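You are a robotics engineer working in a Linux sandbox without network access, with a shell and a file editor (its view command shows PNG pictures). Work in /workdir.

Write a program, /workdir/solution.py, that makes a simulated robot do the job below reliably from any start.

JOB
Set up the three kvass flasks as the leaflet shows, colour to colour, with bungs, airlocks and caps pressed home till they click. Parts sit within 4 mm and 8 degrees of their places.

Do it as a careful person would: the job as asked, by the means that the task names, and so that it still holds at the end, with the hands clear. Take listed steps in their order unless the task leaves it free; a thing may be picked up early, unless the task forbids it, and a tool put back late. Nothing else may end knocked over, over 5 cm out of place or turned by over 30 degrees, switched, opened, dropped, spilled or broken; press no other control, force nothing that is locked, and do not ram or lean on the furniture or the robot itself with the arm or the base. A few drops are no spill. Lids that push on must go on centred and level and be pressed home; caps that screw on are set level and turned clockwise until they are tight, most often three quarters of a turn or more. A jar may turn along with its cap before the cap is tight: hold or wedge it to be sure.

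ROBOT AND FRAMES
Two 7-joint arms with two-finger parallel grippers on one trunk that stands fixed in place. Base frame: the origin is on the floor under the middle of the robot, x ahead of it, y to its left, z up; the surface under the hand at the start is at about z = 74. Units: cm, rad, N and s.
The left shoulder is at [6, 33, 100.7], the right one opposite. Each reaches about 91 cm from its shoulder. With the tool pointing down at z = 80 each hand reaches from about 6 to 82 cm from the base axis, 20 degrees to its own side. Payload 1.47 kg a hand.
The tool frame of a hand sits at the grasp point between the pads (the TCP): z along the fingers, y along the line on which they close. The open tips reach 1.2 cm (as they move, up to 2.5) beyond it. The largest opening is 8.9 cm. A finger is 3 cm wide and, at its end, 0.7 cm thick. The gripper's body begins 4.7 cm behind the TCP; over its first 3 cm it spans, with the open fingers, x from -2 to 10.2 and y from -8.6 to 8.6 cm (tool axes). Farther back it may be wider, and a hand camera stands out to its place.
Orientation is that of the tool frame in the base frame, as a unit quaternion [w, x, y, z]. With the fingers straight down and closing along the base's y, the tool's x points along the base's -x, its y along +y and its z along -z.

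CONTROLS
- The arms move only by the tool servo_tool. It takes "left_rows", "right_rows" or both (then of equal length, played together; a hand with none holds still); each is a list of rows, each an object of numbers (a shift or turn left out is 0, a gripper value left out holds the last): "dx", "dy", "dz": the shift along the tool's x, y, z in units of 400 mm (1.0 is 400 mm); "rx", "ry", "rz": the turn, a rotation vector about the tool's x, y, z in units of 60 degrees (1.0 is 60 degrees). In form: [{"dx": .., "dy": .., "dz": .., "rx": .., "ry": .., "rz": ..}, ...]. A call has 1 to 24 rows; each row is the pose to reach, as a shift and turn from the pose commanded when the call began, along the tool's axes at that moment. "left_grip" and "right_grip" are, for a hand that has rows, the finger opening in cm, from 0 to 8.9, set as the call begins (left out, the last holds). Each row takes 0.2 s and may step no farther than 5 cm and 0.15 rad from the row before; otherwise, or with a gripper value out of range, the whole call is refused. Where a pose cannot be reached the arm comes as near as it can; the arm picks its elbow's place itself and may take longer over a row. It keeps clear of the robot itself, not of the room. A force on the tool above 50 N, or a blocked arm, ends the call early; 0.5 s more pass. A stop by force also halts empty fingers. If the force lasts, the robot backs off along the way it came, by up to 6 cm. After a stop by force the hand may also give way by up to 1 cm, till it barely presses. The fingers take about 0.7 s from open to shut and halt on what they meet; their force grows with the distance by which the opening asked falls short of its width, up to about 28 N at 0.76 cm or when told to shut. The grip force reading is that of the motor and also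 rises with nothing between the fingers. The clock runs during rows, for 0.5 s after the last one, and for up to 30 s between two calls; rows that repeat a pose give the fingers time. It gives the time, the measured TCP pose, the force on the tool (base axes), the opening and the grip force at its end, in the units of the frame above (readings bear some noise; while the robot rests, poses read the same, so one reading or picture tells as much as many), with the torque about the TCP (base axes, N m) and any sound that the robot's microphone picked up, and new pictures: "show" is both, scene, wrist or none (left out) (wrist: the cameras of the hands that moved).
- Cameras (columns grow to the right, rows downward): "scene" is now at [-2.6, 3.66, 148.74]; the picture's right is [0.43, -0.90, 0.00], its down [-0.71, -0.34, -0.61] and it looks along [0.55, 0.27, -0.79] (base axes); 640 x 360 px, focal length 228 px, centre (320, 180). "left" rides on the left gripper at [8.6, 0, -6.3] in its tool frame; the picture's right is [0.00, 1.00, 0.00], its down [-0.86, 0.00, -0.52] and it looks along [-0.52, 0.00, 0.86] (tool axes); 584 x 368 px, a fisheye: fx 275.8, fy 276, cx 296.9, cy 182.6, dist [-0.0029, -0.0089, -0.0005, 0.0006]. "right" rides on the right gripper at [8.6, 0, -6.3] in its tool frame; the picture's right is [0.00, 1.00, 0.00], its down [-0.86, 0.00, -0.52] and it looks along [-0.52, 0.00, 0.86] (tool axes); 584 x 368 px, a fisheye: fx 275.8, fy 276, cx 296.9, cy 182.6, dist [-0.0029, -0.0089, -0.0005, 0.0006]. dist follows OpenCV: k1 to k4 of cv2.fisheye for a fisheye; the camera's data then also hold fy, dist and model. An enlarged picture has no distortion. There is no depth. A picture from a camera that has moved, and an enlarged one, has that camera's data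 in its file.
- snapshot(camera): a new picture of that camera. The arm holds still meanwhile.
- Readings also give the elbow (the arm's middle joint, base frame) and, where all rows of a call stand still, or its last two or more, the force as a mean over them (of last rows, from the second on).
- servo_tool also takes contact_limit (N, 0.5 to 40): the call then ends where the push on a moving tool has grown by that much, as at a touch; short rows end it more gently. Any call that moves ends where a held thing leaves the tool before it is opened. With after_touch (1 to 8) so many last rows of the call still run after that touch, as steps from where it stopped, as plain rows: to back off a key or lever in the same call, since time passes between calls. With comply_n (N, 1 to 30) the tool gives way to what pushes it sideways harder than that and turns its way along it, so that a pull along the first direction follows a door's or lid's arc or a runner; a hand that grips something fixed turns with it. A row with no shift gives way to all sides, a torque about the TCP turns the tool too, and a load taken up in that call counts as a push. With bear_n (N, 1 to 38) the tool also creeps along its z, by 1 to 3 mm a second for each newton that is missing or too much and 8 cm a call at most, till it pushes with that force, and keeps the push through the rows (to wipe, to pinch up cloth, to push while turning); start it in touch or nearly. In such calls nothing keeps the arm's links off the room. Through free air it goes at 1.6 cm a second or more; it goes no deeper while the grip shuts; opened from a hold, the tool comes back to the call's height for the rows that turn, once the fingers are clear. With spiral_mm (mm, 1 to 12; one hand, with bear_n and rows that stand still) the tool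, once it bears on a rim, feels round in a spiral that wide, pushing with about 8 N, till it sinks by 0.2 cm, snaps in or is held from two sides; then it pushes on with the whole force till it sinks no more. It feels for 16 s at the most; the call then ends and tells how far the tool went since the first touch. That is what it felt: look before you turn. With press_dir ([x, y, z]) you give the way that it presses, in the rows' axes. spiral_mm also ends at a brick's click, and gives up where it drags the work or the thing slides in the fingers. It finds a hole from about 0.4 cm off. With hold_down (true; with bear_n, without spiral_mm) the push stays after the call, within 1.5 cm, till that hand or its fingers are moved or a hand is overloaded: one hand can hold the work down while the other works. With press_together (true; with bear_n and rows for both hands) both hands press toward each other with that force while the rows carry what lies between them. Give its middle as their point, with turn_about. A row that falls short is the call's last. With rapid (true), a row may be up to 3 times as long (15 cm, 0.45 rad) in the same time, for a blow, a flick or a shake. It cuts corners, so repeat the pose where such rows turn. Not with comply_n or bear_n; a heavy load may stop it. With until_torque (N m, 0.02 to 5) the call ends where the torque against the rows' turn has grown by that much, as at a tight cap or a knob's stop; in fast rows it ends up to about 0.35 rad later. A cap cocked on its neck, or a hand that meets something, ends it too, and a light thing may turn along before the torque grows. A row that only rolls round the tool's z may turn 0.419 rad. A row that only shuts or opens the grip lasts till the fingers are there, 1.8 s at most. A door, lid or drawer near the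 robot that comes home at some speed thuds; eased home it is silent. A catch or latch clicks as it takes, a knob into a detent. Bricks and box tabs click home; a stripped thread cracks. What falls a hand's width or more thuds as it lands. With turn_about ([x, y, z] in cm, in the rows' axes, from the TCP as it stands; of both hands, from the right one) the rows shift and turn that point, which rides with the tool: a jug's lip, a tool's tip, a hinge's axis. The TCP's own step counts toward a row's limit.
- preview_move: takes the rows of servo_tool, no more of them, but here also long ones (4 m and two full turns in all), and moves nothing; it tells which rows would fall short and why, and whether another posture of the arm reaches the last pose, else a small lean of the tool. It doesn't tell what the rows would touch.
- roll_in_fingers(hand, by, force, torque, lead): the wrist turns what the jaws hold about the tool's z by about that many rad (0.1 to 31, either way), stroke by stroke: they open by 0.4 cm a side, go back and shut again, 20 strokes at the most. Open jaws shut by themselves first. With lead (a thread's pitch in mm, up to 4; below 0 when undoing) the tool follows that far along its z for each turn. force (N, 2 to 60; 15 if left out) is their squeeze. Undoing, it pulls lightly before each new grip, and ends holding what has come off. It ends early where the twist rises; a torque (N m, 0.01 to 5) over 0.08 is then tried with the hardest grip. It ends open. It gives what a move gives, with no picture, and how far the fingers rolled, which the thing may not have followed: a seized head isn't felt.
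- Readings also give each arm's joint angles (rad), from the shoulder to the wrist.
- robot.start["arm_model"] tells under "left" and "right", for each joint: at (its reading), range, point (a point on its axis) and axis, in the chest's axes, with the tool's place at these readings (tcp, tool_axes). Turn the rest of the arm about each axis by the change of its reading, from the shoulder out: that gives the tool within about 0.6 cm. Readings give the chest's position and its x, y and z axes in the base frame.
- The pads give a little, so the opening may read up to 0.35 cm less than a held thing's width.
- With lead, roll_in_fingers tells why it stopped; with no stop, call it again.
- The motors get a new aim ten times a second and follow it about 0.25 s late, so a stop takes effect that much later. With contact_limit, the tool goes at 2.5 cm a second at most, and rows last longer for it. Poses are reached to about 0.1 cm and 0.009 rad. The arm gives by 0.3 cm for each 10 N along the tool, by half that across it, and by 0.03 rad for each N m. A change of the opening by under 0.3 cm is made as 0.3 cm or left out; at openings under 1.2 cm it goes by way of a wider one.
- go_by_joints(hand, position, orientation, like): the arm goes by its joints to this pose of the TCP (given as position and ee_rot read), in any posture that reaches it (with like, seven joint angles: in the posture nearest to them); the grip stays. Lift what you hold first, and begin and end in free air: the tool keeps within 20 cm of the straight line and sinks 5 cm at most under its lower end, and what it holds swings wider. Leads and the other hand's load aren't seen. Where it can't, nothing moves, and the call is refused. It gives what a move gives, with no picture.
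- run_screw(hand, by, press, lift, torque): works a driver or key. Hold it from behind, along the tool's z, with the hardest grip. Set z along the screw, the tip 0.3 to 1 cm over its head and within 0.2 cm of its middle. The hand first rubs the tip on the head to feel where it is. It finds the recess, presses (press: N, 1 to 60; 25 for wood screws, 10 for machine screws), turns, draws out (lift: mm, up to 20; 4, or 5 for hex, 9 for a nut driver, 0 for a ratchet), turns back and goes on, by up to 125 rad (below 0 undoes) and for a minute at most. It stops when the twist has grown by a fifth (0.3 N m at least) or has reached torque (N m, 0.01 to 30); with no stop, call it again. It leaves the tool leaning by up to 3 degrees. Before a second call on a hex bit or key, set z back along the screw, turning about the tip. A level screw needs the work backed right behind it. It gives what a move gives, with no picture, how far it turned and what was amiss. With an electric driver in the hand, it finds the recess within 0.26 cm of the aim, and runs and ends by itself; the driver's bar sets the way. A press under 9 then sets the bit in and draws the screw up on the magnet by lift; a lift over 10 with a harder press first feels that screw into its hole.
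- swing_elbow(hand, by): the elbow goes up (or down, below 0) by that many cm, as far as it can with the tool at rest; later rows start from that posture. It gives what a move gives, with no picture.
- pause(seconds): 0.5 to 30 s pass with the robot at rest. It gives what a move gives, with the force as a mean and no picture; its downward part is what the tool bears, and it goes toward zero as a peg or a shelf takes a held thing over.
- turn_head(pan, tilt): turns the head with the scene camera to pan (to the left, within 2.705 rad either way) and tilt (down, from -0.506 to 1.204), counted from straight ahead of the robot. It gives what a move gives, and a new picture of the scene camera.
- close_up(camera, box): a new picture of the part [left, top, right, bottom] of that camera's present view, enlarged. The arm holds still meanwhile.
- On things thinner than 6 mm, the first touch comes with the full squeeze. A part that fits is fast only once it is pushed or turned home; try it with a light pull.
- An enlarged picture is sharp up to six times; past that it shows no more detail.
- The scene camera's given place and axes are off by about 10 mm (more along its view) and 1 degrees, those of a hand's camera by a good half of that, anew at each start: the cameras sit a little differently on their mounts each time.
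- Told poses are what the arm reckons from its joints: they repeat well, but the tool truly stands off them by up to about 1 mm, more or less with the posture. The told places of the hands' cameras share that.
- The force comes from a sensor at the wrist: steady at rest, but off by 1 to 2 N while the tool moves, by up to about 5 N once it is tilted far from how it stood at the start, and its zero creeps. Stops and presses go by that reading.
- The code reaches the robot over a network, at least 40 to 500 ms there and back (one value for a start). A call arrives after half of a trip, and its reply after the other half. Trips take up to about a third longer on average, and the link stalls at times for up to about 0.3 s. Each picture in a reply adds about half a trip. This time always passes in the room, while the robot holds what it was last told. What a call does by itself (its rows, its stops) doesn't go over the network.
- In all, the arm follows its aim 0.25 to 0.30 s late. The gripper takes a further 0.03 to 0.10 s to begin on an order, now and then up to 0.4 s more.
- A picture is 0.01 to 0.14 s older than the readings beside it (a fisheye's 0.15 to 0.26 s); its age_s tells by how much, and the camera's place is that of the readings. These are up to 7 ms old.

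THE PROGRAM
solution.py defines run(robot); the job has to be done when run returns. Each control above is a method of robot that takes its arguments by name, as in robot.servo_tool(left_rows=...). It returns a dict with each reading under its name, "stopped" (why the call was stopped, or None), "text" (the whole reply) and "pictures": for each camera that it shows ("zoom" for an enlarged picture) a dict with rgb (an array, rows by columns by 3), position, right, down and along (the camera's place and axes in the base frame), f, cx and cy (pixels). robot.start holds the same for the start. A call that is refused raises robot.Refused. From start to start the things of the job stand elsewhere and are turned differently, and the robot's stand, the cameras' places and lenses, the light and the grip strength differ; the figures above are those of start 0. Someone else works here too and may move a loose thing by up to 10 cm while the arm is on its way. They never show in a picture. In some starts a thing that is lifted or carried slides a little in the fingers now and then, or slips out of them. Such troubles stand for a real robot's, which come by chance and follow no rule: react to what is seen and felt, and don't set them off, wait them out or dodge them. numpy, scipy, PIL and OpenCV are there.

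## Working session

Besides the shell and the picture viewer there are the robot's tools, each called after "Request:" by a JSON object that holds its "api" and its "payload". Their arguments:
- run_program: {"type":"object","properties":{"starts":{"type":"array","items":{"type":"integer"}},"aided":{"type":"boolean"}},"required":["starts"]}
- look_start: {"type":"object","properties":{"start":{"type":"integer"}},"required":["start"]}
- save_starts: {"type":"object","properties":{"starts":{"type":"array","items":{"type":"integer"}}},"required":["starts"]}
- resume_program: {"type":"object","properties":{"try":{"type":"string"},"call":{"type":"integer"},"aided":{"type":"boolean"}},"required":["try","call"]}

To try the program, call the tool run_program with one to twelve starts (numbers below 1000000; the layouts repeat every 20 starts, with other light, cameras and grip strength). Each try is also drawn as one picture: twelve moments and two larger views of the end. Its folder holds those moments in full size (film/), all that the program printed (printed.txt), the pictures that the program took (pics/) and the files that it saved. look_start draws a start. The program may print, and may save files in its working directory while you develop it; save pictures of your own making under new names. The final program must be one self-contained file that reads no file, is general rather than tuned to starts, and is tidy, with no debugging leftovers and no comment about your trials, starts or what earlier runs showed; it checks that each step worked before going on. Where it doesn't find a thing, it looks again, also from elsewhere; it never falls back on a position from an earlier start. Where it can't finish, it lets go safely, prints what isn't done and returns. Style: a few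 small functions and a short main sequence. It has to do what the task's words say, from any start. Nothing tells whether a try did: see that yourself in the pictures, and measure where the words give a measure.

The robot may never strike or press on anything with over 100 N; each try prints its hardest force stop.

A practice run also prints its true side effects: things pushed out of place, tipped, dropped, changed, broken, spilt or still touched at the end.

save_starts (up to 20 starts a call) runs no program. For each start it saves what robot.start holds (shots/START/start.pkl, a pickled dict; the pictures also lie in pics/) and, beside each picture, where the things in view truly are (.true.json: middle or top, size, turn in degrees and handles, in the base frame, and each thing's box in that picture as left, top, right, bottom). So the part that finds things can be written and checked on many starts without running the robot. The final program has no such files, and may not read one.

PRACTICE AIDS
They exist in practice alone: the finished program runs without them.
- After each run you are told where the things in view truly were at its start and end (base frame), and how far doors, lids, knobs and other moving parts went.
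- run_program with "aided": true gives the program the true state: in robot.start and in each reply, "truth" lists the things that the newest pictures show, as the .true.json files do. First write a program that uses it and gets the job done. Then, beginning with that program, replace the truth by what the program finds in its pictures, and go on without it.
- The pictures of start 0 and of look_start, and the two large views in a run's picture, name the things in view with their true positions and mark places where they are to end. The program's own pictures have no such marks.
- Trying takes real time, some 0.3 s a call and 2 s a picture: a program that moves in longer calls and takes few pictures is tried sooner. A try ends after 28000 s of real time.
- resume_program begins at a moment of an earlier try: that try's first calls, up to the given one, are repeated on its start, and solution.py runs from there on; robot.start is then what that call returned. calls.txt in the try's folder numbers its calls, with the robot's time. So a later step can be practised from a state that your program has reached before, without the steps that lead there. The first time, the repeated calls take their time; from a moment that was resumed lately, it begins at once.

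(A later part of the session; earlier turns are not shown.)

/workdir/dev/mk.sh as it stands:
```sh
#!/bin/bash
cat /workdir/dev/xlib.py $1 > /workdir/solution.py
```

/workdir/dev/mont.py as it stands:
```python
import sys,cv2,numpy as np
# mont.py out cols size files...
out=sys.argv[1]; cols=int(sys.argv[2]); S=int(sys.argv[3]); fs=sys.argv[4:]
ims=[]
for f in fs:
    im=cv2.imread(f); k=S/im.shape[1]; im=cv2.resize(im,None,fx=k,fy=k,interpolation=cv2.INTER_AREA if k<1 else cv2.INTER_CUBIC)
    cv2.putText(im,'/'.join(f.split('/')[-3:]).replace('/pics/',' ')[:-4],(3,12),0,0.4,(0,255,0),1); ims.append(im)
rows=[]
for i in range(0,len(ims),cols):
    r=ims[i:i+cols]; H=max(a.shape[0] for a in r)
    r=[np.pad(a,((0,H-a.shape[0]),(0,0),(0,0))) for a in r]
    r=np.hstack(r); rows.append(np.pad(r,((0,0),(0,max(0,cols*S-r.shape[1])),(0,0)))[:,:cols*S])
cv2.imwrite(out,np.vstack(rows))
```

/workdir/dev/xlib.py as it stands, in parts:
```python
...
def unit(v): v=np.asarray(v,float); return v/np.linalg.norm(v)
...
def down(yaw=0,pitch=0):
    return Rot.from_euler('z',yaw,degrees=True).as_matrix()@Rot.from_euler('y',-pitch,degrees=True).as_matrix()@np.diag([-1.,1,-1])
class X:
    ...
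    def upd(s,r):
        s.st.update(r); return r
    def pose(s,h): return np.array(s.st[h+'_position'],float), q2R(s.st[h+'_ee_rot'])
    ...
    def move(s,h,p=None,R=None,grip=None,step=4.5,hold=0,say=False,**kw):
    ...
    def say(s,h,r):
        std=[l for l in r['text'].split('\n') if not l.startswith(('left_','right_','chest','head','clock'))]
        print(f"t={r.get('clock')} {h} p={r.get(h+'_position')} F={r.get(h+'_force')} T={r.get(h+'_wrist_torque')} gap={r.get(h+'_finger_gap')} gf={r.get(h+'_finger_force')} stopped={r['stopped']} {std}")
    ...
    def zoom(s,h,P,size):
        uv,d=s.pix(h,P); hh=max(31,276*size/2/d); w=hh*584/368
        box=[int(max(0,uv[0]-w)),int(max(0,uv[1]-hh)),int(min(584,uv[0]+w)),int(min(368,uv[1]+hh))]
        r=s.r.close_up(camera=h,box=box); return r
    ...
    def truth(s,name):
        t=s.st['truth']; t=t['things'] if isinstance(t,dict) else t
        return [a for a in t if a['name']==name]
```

View /workdir/dev/m.png

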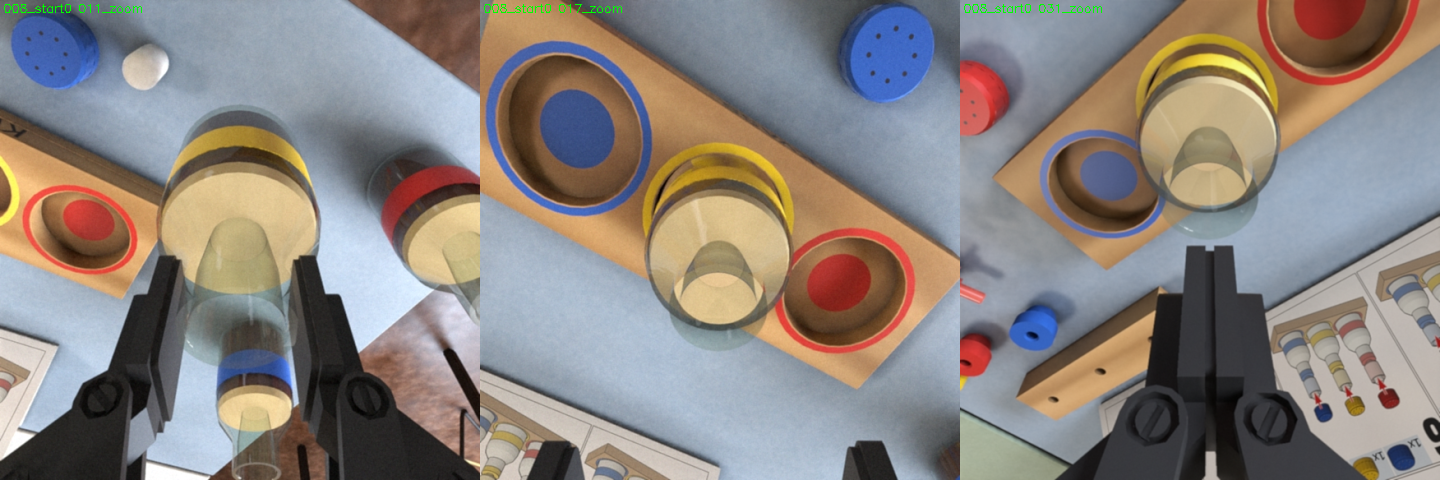

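```bash
cd /workdir; cat > dev/e5.py <<'E'
def run(robot):
    x=X(robot); rec=[]
    def where(name,h='right'):
        t=x.truth(name)
        return t[0] if t else None
    def look(h): x.upd(robot.snapshot(camera=h))
    def brief(h,r,name=None):
        ex=[l[:150] for l in r['text'].split('\n') if not l.startswith(('left_','right_','chest','head','clock','left joints','right joints'))]
        print(f"  t={r['clock']} p={r[h+'_position']} F={r[h+'_force']} gap={r[h+'_finger_gap']} gf={r[h+'_finger_force']} {ex}", [(t['centre'],t['tilt']) for t in x.truth(name)] if name else '')
    def bear(h,name,F,n=5,**kw):
        p,R=x.pose(h); d=R.T@[0,0,-1.]
        r=x.upd(robot.servo_tool(**{h+'_rows':[dict(dx=0)]*n},bear_n=F,press_dir=[float(v) for v in d],**kw)); print('bear',F,kw,end=''); brief(h,r,name); return r
    def shot(h,tag,P,size):
        r=x.zoom(h,P,size); x.st['truth']=r['truth']; rec.append(dict(h=h,tag=tag,pic=r['pictures']['zoom'],st={k:v for k,v in x.st.items() if k not in('pictures','arm_model')},truth=r['truth']))
    def pick(h,name,R,z,gap=6,grip=0,off=(0,0),near=None):
        look(h); P=where(name)['centre'] if near is None else near
        near=lambda P:min((t['centre'] for t in x.truth(name)),key=lambda c:np.linalg.norm(np.subtract(c,P)))
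        for k in range(3):
            x.move(h,[P[0]+off[0],P[1]+off[1],z+7],R,grip=gap); look(h); P=near(P)
            x.move(h,[P[0]+off[0],P[1]+off[1],z+7]); x.move(h,[P[0]+off[0],P[1]+off[1],z],hold=1)
            Q=near(P)
            if np.linalg.norm(np.subtract(P,Q))<.3: break
            print('moved',P,Q); P=Q; x.move(h,x.pose(h)[0]+[0,0,7])
        print('pick',name,end=''); brief(h,x.move(h,grip=grip,hold=4),name)
    W=np.array([45.12,10.32])
    x.move('right',[35,-35,105])
    h='left'; n='yellow kvass flask'
    pick(h,n,down(30),86.3)
    x.move(h,x.pose(h)[0]+[0,0,5]); x.move(h,[*W,91.3],hold=2)
    brief(h,x.move(h,[*W,87],contact_limit=3),n)
    x.move(h,grip=6,hold=4)
    x.move(h,[*W,98])
    x.move(h,[30,55,110],down(30))
    h='right'; n='yellow bung'; x.move(h,[50,-25,100],down(-40))
    pick(h,n,down(-40),77.7)
    x.move(h,x.pose(h)[0]+[0,0,17]); brief(h,x.move(h,[*W,94],hold=2),n); shot(h,'bung over flask',[*W,89],9)
    brief(h,x.move(h,[*W,91.2],hold=2),n)
    brief(h,x.move(h,[*W,89],contact_limit=2),n)
    for F in [4,8,12,16,20,25,30,35]: bear(h,n,F,4)
    brief(h,x.move(h,x.pose(h)[0]+[0,0,1]),n)
    brief(h,x.move(h,grip=6,hold=4),n)
    x.move(h,[*W,98]); shot(h,'bung in flask',[*W,88],7)
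    B=np.array(where(n)['centre']); print('bung',B); W=B[:2]
    n='yellow airlock'; u=np.array([np.cos(np.radians(-12)),np.sin(np.radians(-12))])
    x.move(h,[36,-14,100],down(-12))
    pick(h,n,down(-12,-45),76.95,off=u*(1.0+1.15),gap=5.5)
    x.move(h,x.pose(h)[0]+[0,0,20]); x.move(h,[40,0,100],down(0,45))
    T=W-[1.15,0]
    brief(h,x.move(h,[*T,B[2]+1.2+4.8+1.15+2],hold=2),n); shot(h,'airlock over bung',[*W,B[2]+4],11)
    A=np.array(where(n)['centre']); T=x.pose(h)[0][:2]+W-A[:2]; print('corr',W-A[:2])
    brief(h,x.move(h,[*T,x.pose(h)[0][2]-1],hold=2),n)
    brief(h,x.move(h,[*T,x.pose(h)[0][2]-4],contact_limit=2),n)
    for F in [4,8,12,16,20,25,30,35]: bear(h,n,F,4)
    brief(h,x.move(h,x.pose(h)[0]+[0,0,1]),n)
    brief(h,x.move(h,grip=6,hold=4),n)
    x.move(h,x.pose(h)[0]+[-4,0,5]); shot(h,'airlock in bung',[*W,B[2]+3],9)
    x.move(h,[*W,104],down(-20));  shot(h,'airlock in bung',[*W,B[2]+4],9)
    A=np.array(where(n)['centre']); print('airlock',A); W=A[:2]; top=A[2]+3.8
    n='float bell'
    x.move(h,[32,3,100],down(0))
    pick(h,n,down(0),78.8,gap=4.5,near=[30,4.3,75.7])
    x.move(h,x.pose(h)[0]+[0,0,24]); brief(h,x.move(h,[*W,top+4.8+3],hold=2),n);  shot(h,'bell over',[*W,top+1],9)
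    brief(h,x.move(h,[*W,top+4.8+.5],hold=2),n)
    brief(h,x.move(h,[*W,top+2.3],contact_limit=2),n)
    brief(h,x.move(h,grip=3.5,hold=4),n)
    x.move(h,[*W,104]);  shot(h,'bell in',[*W,top-2],9)
    n='yellow dust cap'
    x.move(h,[33,-22,102],down(-20))
    pick(h,n,down(-20),77.6,gap=6.5)
    x.move(h,x.pose(h)[0]+[0,0,24]); brief(h,x.move(h,[*W,top+3.6+3],hold=2),n);  shot(h,'cap over',[*W,top+1],9)
    brief(h,x.move(h,[*W,top+3.6+1],hold=2),n)
    brief(h,x.move(h,[*W,top],contact_limit=2),n)
    for F in [4,8,12,16,20,25,30,35]: bear(h,n,F,4)
    brief(h,x.move(h,x.pose(h)[0]+[0,0,1]),n)
    brief(h,x.move(h,grip=6.5,hold=4),n)
    x.move(h,[*W,104]);  shot(h,'cap on',[*W,top-2],9)
    pickle.dump(rec,open('rec.pkl','wb'))
E
dev/mk.sh dev/e5.py
```

```text
(no output)
```

Request:
{"api": "run_program", "payload": {"starts": [0], "aided": true}}

```text
start 0: the program ran to its end; ended at 154 s after 103 calls; force stops 0; side effects: none; picture: runs/009_start0/film.png
truly, at the start (base frame, cm): flask stand middle [45.1, 10.3, 75.4], turned -91.0 degrees; red kvass flask middle [30.6, 39.8, 79.9], turned 5.0 degrees; float bell middle [30.0, 4.3, 75.7], turned 96.0 degrees; yellow kvass flask middle [33.4, 26.0, 79.9], turned 164.0 degrees; float bell middle [28.4, -6.0, 75.7], turned 76.0 degrees; blue kvass flask middle [53.1, 38.6, 79.9], turned -135.0 degrees; float bell middle [32.0, 18.7, 75.7], turned 84.0 degrees; red bung middle [49.5, -22.8, 75.2], turned 33.0 degrees; red airlock middle [42.4, -16.0, 75.8], turned -76.0 degrees; red dust cap middle [35.3, -1.3, 75.2], turned 175.0 degrees; yellow bung middle [57.6, -27.2, 75.2], turned 118.0 degrees; yellow airlock middle [32.3, -13.7, 75.8], turned -102.0 degrees;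 yellow dust cap middle [33.2, -22.7, 75.2], turned -3.0 degrees; blue bung middle [51.2, -14.9, 75.2], turned 122.0 degrees; blue airlock middle [41.7, -24.2, 75.8], turned -19.0 degrees; blue dust cap middle [34.0, 13.6, 75.2], turned 6.0 degrees
truly, at the end (base frame, cm): flask stand middle [45.1, 10.3, 75.4], turned -91.0 degrees; red kvass flask middle [30.6, 39.8, 79.9], turned 5.0 degrees; float bell middle [45.3, 10.4, 92.4], turned 97.0 degrees; yellow kvass flask middle [45.2, 10.4, 81.2], turned 166.0 degrees; float bell middle [28.4, -6.0, 75.7], turned 76.0 degrees; blue kvass flask middle [53.1, 38.6, 79.9], turned -135.0 degrees; float bell middle [32.0, 18.7, 75.7], turned 84.0 degrees; red bung middle [49.5, -22.8, 75.2], turned 33.0 degrees; red airlock middle [42.4, -16.0, 75.8], turned -76.0 degrees; red dust cap middle [35.3, -1.3, 75.2], turned 175.0 degrees; yellow bung middle [45.2, 10.4, 87.1], turned 120.0 degrees; yellow airlock middle [45.2, 10.4, 89.9], turned -168.0 degrees; yellow dust cap middle [45.2, 10.4, 93.6], turned -5.0 degrees; blue bung middle [51.2, -14.9, 75.2], turned 122.0 degrees; blue airlock middle [41.7, -24.2, 75.8], turned -19.0 degrees; blue dust cap middle [34.0, 13.6, 75.2], turned 6.0 degrees
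4, -6.0, 75.7], 0), ([32.0, 18.7, 75.7], 0)]
  t=115.0 p=[45.21, 10.43, 95.97] F=[0.1, 0.7, -0.4] gap=2.09 gf=28.4 [] [([45.3, 10.4, 92.9], 0), ([28.4, -6.0, 75.7], 0), ([32.0, 18.7, 75.7], 0)]
  t=117.0 p=[45.2, 10.43, 95.98] F=[0.2, 0.5, -0.3] gap=3.5 gf=0.0 [] [([45.3, 10.4, 92.4], 0), ([28.4, -6.0, 75.7], 0), ([32.0, 18.7, 75.7], 0)]
pick yellow dust cap  t=127.7 p=[33.12, -22.7, 77.67] F=[0.0, 0.1, 3.3] gap=4.22 gf=27.3 [] [([33.2, -22.7, 75.2], 0)]
  t=132.5 p=[45.15, 10.43, 100.45] F=[0.1, 0.2, -0.4] gap=4.22 gf=27.9 [] [([45.2, 10.4, 97.9], 0)]
  t=134.2 p=[45.2, 10.38, 98.29] F=[0.1, 0.1, -0.3] gap=4.22 gf=27.6 [] [([45.3, 10.4, 95.8], 0)]
t=136.2 right p=[45.21, 10.45, 96.19] F=[-0.1, 0.3, 0.5] T=[-0.08, 0.03, 0.0] gap=4.22 gf=27.4 stopped=stopped in row 2 (right hand): the force on the tool changed by as much as was asked; the commanded pose now lies on the row's line, as far along as the tool got ["right joints allow a turn about the tool's z of: [5.061, -1.571]", "stopped in row 2 (right hand): the force on the tool changed by as much as was asked; the commanded pose now lies on the row's line, as far along as the tool got"]
  t=136.2 p=[45.21, 10.45, 96.19] F=[-0.1, 0.3, 0.5] gap=4.22 gf=27.4 ["stopped in row 2 (right hand): the force on the tool changed by as much as was asked; the commanded pose now lies on the row's line, as far along as t"] [([45.3, 10.4, 93.7], 0)]
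bear 4 {}  t=137.8 p=[45.22, 10.48, 96.18] F=[-0.8, -0.7, 4.3] gap=4.22 gf=27.8 [] [([45.3, 10.5, 93.7], 0)]
bear 8 {}  t=139.4 p=[45.23, 10.48, 96.17] F=[-1.7, -0.8, 8.3] gap=4.22 gf=28.1 [] [([45.3, 10.5, 93.7], 0)]
bear 12 {}  t=141.0 p=[45.22, 10.48, 96.16] F=[-1.7, -1.4, 12.0] gap=4.22 gf=27.5 [] [([45.3, 10.5, 93.7], 0)]
bear 16 {}  t=142.6 p=[45.26, 10.53, 96.15] F=[-2.2, -2.2, 16.0] gap=4.22 gf=27.8 [] [([45.3, 10.5, 93.6], 1)]
bear 20 {}  t=144.2 p=[45.29, 10.55, 96.07] F=[-3.0, -3.3, 18.6] gap=4.22 gf=28.2 ['heard: snap'] [([45.3, 10.5, 93.6], 0)]
bear 25 {}  t=145.8 p=[45.32, 10.6, 96.02] F=[-3.9, -4.4, 25.0] gap=4.22 gf=28.1 [] [([45.4, 10.6, 93.6], 1)]
bear 30 {}  t=147.4 p=[45.37, 10.57, 95.44] F=[-4.1, -4.7, 24.9] gap=4.14 gf=27.7 [] [([45.4, 10.6, 93.6], 1)]
bear 35 {}  t=149.0 p=[45.4, 10.62, 95.43] F=[-5.8, -7.2, 35.5] gap=4.22 gf=28.1 [] [([45.4, 10.6, 93.6], 1)]
  t=150.0 p=[45.37, 10.57, 95.42] F=[-2.6, -3.4, 21.4] gap=4.22 gf=27.9 [] [([45.4, 10.6, 93.6], 1)]
  t=152.6 p=[45.42, 10.57, 95.39] F=[0.0, 0.6, -0.3] gap=6.5 gf=0.1 [] [([45.2, 10.4, 93.6], 0)]
```

```bash
cd /workdir; grep -v '^t=' runs/009_start0/printed.txt | sed 's/"stopped in row.*"\]/STOP]/; s/, (\[28.4.*//' | cut -c1-170 | head -42; python3 dev/mont.py dev/m.png 4 380 $(ls runs/009_start0/pics/*zoom.png | tail -8)
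```

```text
pick yellow kvass flask  t=9.1 p=[33.45, 26.12, 86.26] F=[-0.2, 0.5, -0.3] gap=3.69 gf=27.8 [] [([33.4, 26.1, 79.9], 0)]
  t=15.2 p=[45.19, 10.39, 87.61] F=[-0.5, -0.3, -3.0] gap=3.69 gf=27.8 [STOP] [([45.1, 10.4, 81.2], 0)]
pick yellow bung  t=31.0 p=[57.61, -27.18, 77.79] F=[0.2, 0.3, 0.1] gap=3.27 gf=25.5 [] [([57.6, -27.2, 75.2], 0)]
  t=35.6 p=[45.11, 10.32, 93.95] F=[0.1, 0.2, -0.2] gap=3.27 gf=25.9 [] [([45.1, 10.3, 91.4], 0)]
  t=37.4 p=[45.19, 10.27, 91.17] F=[0.5, 0.3, -0.4] gap=3.72 gf=28.4 [] [([45.2, 10.3, 88.6], 0)]
  t=39.0 p=[45.14, 10.33, 89.78] F=[0.2, 0.6, 0.9] gap=3.76 gf=28.0 [STOP] [([45.1, 10.3, 87.2], 0)]
bear 4 {}  t=40.6 p=[45.16, 10.38, 89.77] F=[-0.6, -0.1, 3.5] gap=3.76 gf=27.6 [] [([45.1, 10.4, 87.2], 0)]
bear 8 {}  t=42.2 p=[45.16, 10.39, 89.76] F=[-0.8, -0.9, 7.5] gap=3.76 gf=28.1 [] [([45.1, 10.4, 87.2], 0)]
bear 12 {}  t=43.8 p=[45.18, 10.4, 89.76] F=[-2.5, -1.7, 11.6] gap=3.76 gf=27.9 [] [([45.2, 10.4, 87.2], 0)]
bear 16 {}  t=45.4 p=[45.22, 10.44, 89.76] F=[-3.8, -3.2, 16.1] gap=3.76 gf=27.8 [] [([45.2, 10.5, 87.2], 0)]
bear 20 {}  t=47.0 p=[45.26, 10.48, 89.76] F=[-3.8, -3.9, 19.6] gap=3.76 gf=27.7 ['heard: snap'] [([45.2, 10.5, 87.2], 0)]
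bear 25 {}  t=48.6 p=[45.28, 10.5, 89.64] F=[-5.2, -5.8, 24.2] gap=3.76 gf=27.8 [] [([45.3, 10.5, 87.1], 1)]
bear 30 {}  t=50.2 p=[45.3, 10.49, 89.61] F=[-7.4, -8.5, 30.4] gap=3.76 gf=28.3 [] [([45.3, 10.5, 87.1], 0)]
bear 35 {}  t=51.8 p=[45.31, 10.47, 89.59] F=[-8.6, -9.8, 34.9] gap=3.76 gf=28.1 [] [([45.3, 10.5, 87.1], 0)]
  t=52.7 p=[45.26, 10.42, 89.59] F=[-4.8, -5.0, 20.8] gap=3.76 gf=27.9 [] [([45.2, 10.4, 87.1], 0)]
  t=55.1 p=[45.34, 10.45, 89.6] F=[-0.1, 0.3, 0.2] gap=5.97 gf=0.2 [] [([45.2, 10.4, 87.1], 0)]
bung [45.2 10.4 87.1]
pick yellow airlock  t=67.9 p=[34.32, -14.18, 76.9] F=[-0.7, 0.7, -0.7] gap=3.53 gf=28.0 [] [([32.3, -13.8, 75.8], 90)]
  t=74.8 p=[44.04, 10.47, 96.32] F=[0.7, -0.1, 1.3] gap=3.53 gf=27.9 [] [([45.1, 10.5, 94.2], 1)]
corr [ 0.1 -0.1]
  t=76.5 p=[44.09, 10.33, 95.34] F=[0.4, 0.0, 1.0] gap=3.53 gf=27.8 [] [([45.2, 10.3, 93.2], 1)]
  t=78.4 p=[44.09, 10.4, 93.54] F=[0.2, 0.2, 1.2] gap=3.53 gf=28.0 [STOP] [([45.2, 10.4, 91.4], 1)]
bear 4 {}  t=80.0 p=[44.13, 10.4, 93.2] F=[0.3, -0.2, 1.1] gap=3.53 gf=28.4 [] [([45.2, 10.4, 91.1], 1)]
bear 8 {}  t=81.6 p=[44.14, 10.41, 92.34] F=[0.8, -0.1, 1.2] gap=3.53 gf=27.8 [] [([45.2, 10.4, 90.2], 1)]
bear 12 {}  t=83.1 p=[44.2, 10.48, 92.15] F=[-0.9, -2.3, 11.0] gap=3.53 gf=28.5 [] [([45.2, 10.5, 90.0], 1)]
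bear 16 {}  t=84.7 p=[44.18, 10.49, 92.13] F=[-2.4, -4.1, 17.1] gap=3.53 gf=28.2 [] [([45.2, 10.5, 90.0], 1)]
bear 20 {}  t=86.3 p=[44.18, 10.51, 92.11] F=[-3.1, -5.0, 20.0] gap=3.53 gf=28.0 [] [([45.2, 10.5, 90.0], 1)]
bear 25 {}  t=87.9 p=[44.17, 10.48, 92.06] F=[-4.3, -7.1, 25.2] gap=3.53 gf=28.1 ['heard: snap'] [([45.2, 10.5, 89.9], 1)]
bear 30 {}  t=89.5 p=[44.18, 10.51, 92.06] F=[-5.3, -8.5, 29.5] gap=3.53 gf=27.3 [] [([45.2, 10.5, 89.9], 1)]
bear 35 {}  t=91.1 p=[44.21, 10.55, 92.07] F=[-5.9, -10.0, 35.1] gap=3.53 gf=28.3 [] [([45.3, 10.5, 89.9], 1)]
  t=92.1 p=[44.23, 10.52, 92.08] F=[-3.3, -5.8, 20.8] gap=3.53 gf=28.0 [] [([45.3, 10.5, 89.9], 0)]
  t=94.7 p=[44.32, 10.54, 92.07] F=[0.5, 0.1, 1.1] gap=6.0 gf=0.1 [] [([45.2, 10.4, 89.9], 0)]
airlock [45.2 10.4 89.9]
pick float bell  t=107.3 p=[29.98, 4.34, 78.74] F=[-0.1, 0.7, -0.2] gap=2.09 gf=27.9 [] [([30.0, 4.3, 75.7], 0)
  t=111.3 p=[45.23, 10.42, 101.5] F=[0.3, 0.3, -0.4] gap=2.09 gf=28.0 [] [([45.3, 10.4, 98.4], 0)
  t=113.0 p=[45.16, 10.4, 99.04] F=[0.2, 0.7, -0.3] gap=2.09 gf=28.2 [] [([45.3, 10.4, 96.0], 0)
  t=115.0 p=[45.21, 10.43, 95.97] F=[0.1, 0.7, -0.4] gap=2.09 gf=28.4 [] [([45.3, 10.4, 92.9], 0)
  t=117.0 p=[45.2, 10.43, 95.98] F=[0.2, 0.5, -0.3] gap=3.5 gf=0.0 [] [([45.3, 10.4, 92.4], 0)
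pick yellow dust cap  t=127.7 p=[33.12, -22.7, 77.67] F=[0.0, 0.1, 3.3] gap=4.22 gf=27.3 [] [([33.2, -22.7, 75.2], 0)]
  t=132.5 p=[45.15, 10.43, 100.45] F=[0.1, 0.2, -0.4] gap=4.22 gf=27.9 [] [([45.2, 10.4, 97.9], 0)]
  t=134.2 p=[45.2, 10.38, 98.29] F=[0.1, 0.1, -0.3] gap=4.22 gf=27.6 [] [([45.3, 10.4, 95.8], 0)]
  t=136.2 p=[45.21, 10.45, 96.19] F=[-0.1, 0.3, 0.5] gap=4.22 gf=27.4 [STOP] [([45.3, 10.4, 93.7], 0)]
```

View /workdir/dev/m.png

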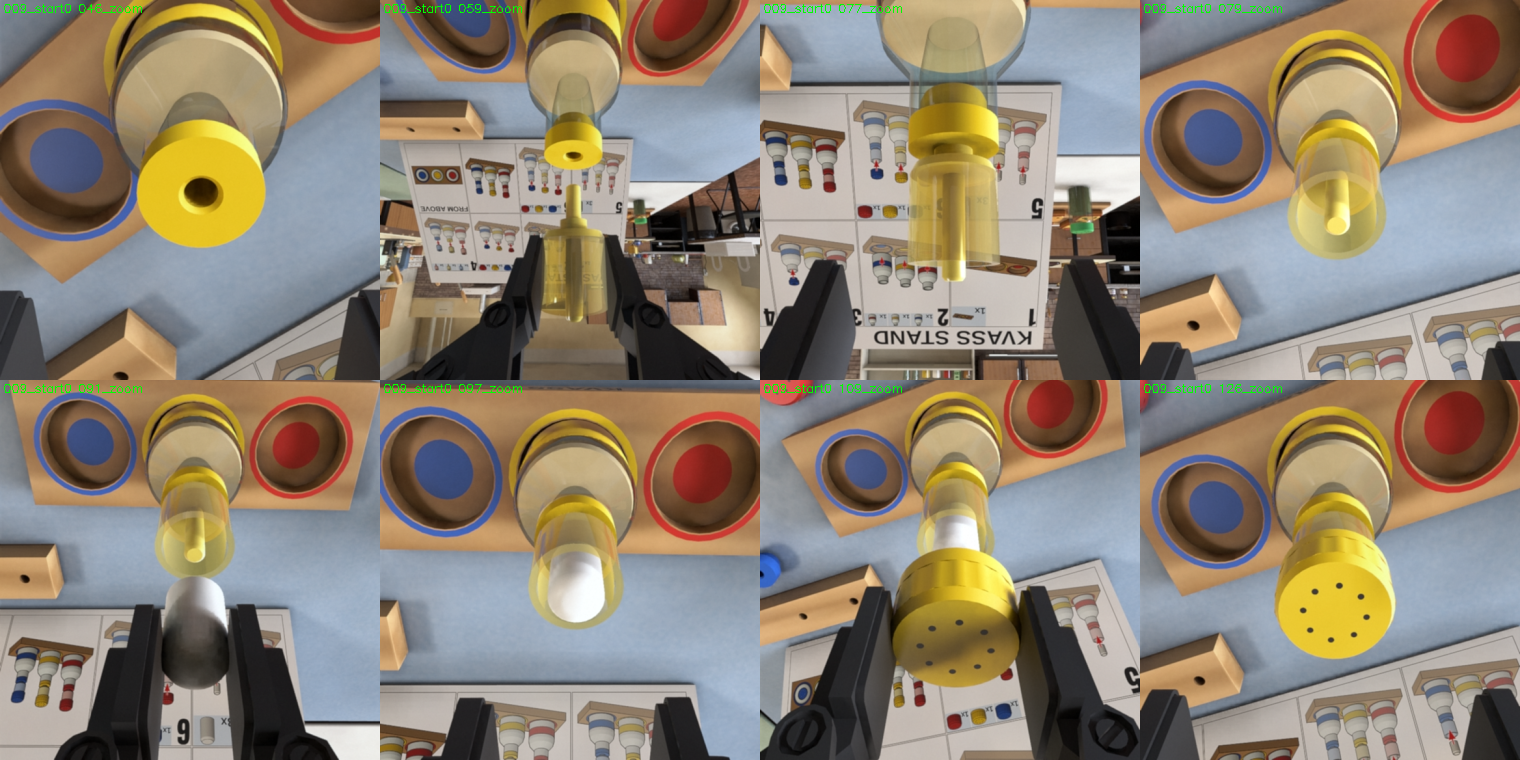

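```bash
cd /workdir; cat > dev/e6.py <<'E'
def run(robot):
    x=X(robot); rec=[]
    S=np.array(x.truth('flask stand')[0]['centre'])
    def keep(h,tag,r):
        pic=r['pictures'].get('zoom') or r['pictures'][h]
        rec.append(dict(h=h,tag=tag,pic=pic,st={k:v for k,v in x.st.items() if k not in('pictures','arm_model','truth')},truth=r['truth']))
    def turn(h,y0,y1,p,pitch):
        n=int(abs(y1-y0)//100)+1; p0=x.pose(h)[0]
        for k in range(1,n+1): r=x.move(h,p0+(np.array(p)-p0)*k/n,down(y0+(y1-y0)*k/n,pitch))
        if np.linalg.norm(x.pose(h)[0]-p)>.5: x.say(h,r)
    for h,s in(('left',1),('right',-1)):
        x.move(h,x.pose(h)[0]*[1,1,0]+[0,0,112]); turn(h,0,s*60,[28,s*52,112],0)
        r=x.upd(robot.swing_elbow(hand=h,by=30)); print(h,r[h+'_joint angles'],r[h+'_elbow'],r['clock'])
    x.upd(robot.turn_head(pan=0.1,tilt=0.9))
    keep('scene','scene',robot.close_up(camera='scene',box=[170,40,470,290]))
    for h,s in(('left',1),('right',-1)):
        y0=s*60
        for p,yaw,pitch in [([48,s*22+5,112],s*25,-15),([56,s*20+5,110],s*90,-20)]:
            turn(h,y0,yaw,p,pitch); y0=yaw
            keep(h,'survey',robot.close_up(camera=h,box=[50,0,534,300]))
        for yaw,pitch,z in [(s*150,0,104),(s*90,-10,104),(s*20,10,104),(s*20,-15,106)]:
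            R=down(yaw,pitch); d=unit(R@[-.5187,0,.8549]+.25*(R@[.8549,0,.5187])); c=R@[8.6,0,-6.3]
            p=S-c-d*(S[2]-c[2]-z)/d[2]
            turn(h,y0,yaw,p,pitch); y0=yaw
            keep(h,'stand',x.zoom(h,S,20))
            print(h,yaw,pitch,x.st[h+'_joint angles'])
        turn(h,y0,s*60,[28,s*52,112],0)
    pickle.dump(dict(rec=rec,start={k:v for k,v in robot.start.items()}),open('rec.pkl','wb'))
E
dev/mk.sh dev/e6.py; python3 - <<'E'
import pickle
for s in range(6):
    d=pickle.load(open(f'/workdir/shots/{s}/start.pkl','rb')); print([(c,p['f'],p['cx'],p['cy'],p.get('fy'),p.get('dist')) for c,p in d['pictures'].items() if c!='scene'])
E
```

```text
[('right', 275.8, 296.9, 182.6, 276.0, array([-0.0029, -0.0089, -0.0005,  0.0006])), ('left', 275.8, 296.9, 182.6, 276.0, array([-0.0029, -0.0089, -0.0005,  0.0006]))]
[('right', 275.8, 296.9, 182.6, 276.0, array([-0.0029, -0.0089, -0.0005,  0.0006])), ('left', 275.8, 296.9, 182.6, 276.0, array([-0.0029, -0.0089, -0.0005,  0.0006]))]
[('right', 275.8, 296.9, 182.6, 276.0, array([-0.0029, -0.0089, -0.0005,  0.0006])), ('left', 275.8, 296.9, 182.6, 276.0, array([-0.0029, -0.0089, -0.0005,  0.0006]))]
[('right', 275.8, 296.9, 182.6, 276.0, array([-0.0029, -0.0089, -0.0005,  0.0006])), ('left', 275.8, 296.9, 182.6, 276.0, array([-0.0029, -0.0089, -0.0005,  0.0006]))]
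[('right', 275.8, 296.9, 182.6, 276.0, array([-0.0029, -0.0089, -0.0005,  0.0006])), ('left', 275.8, 296.9, 182.6, 276.0, array([-0.0029, -0.0089, -0.0005,  0.0006]))]
[('right', 275.8, 296.9, 182.6, 276.0, array([-0.0029, -0.0089, -0.0005,  0.0006])), ('left', 275.8, 296.9, 182.6, 276.0, array([-0.0029, -0.0089, -0.0005,  0.0006]))]
```

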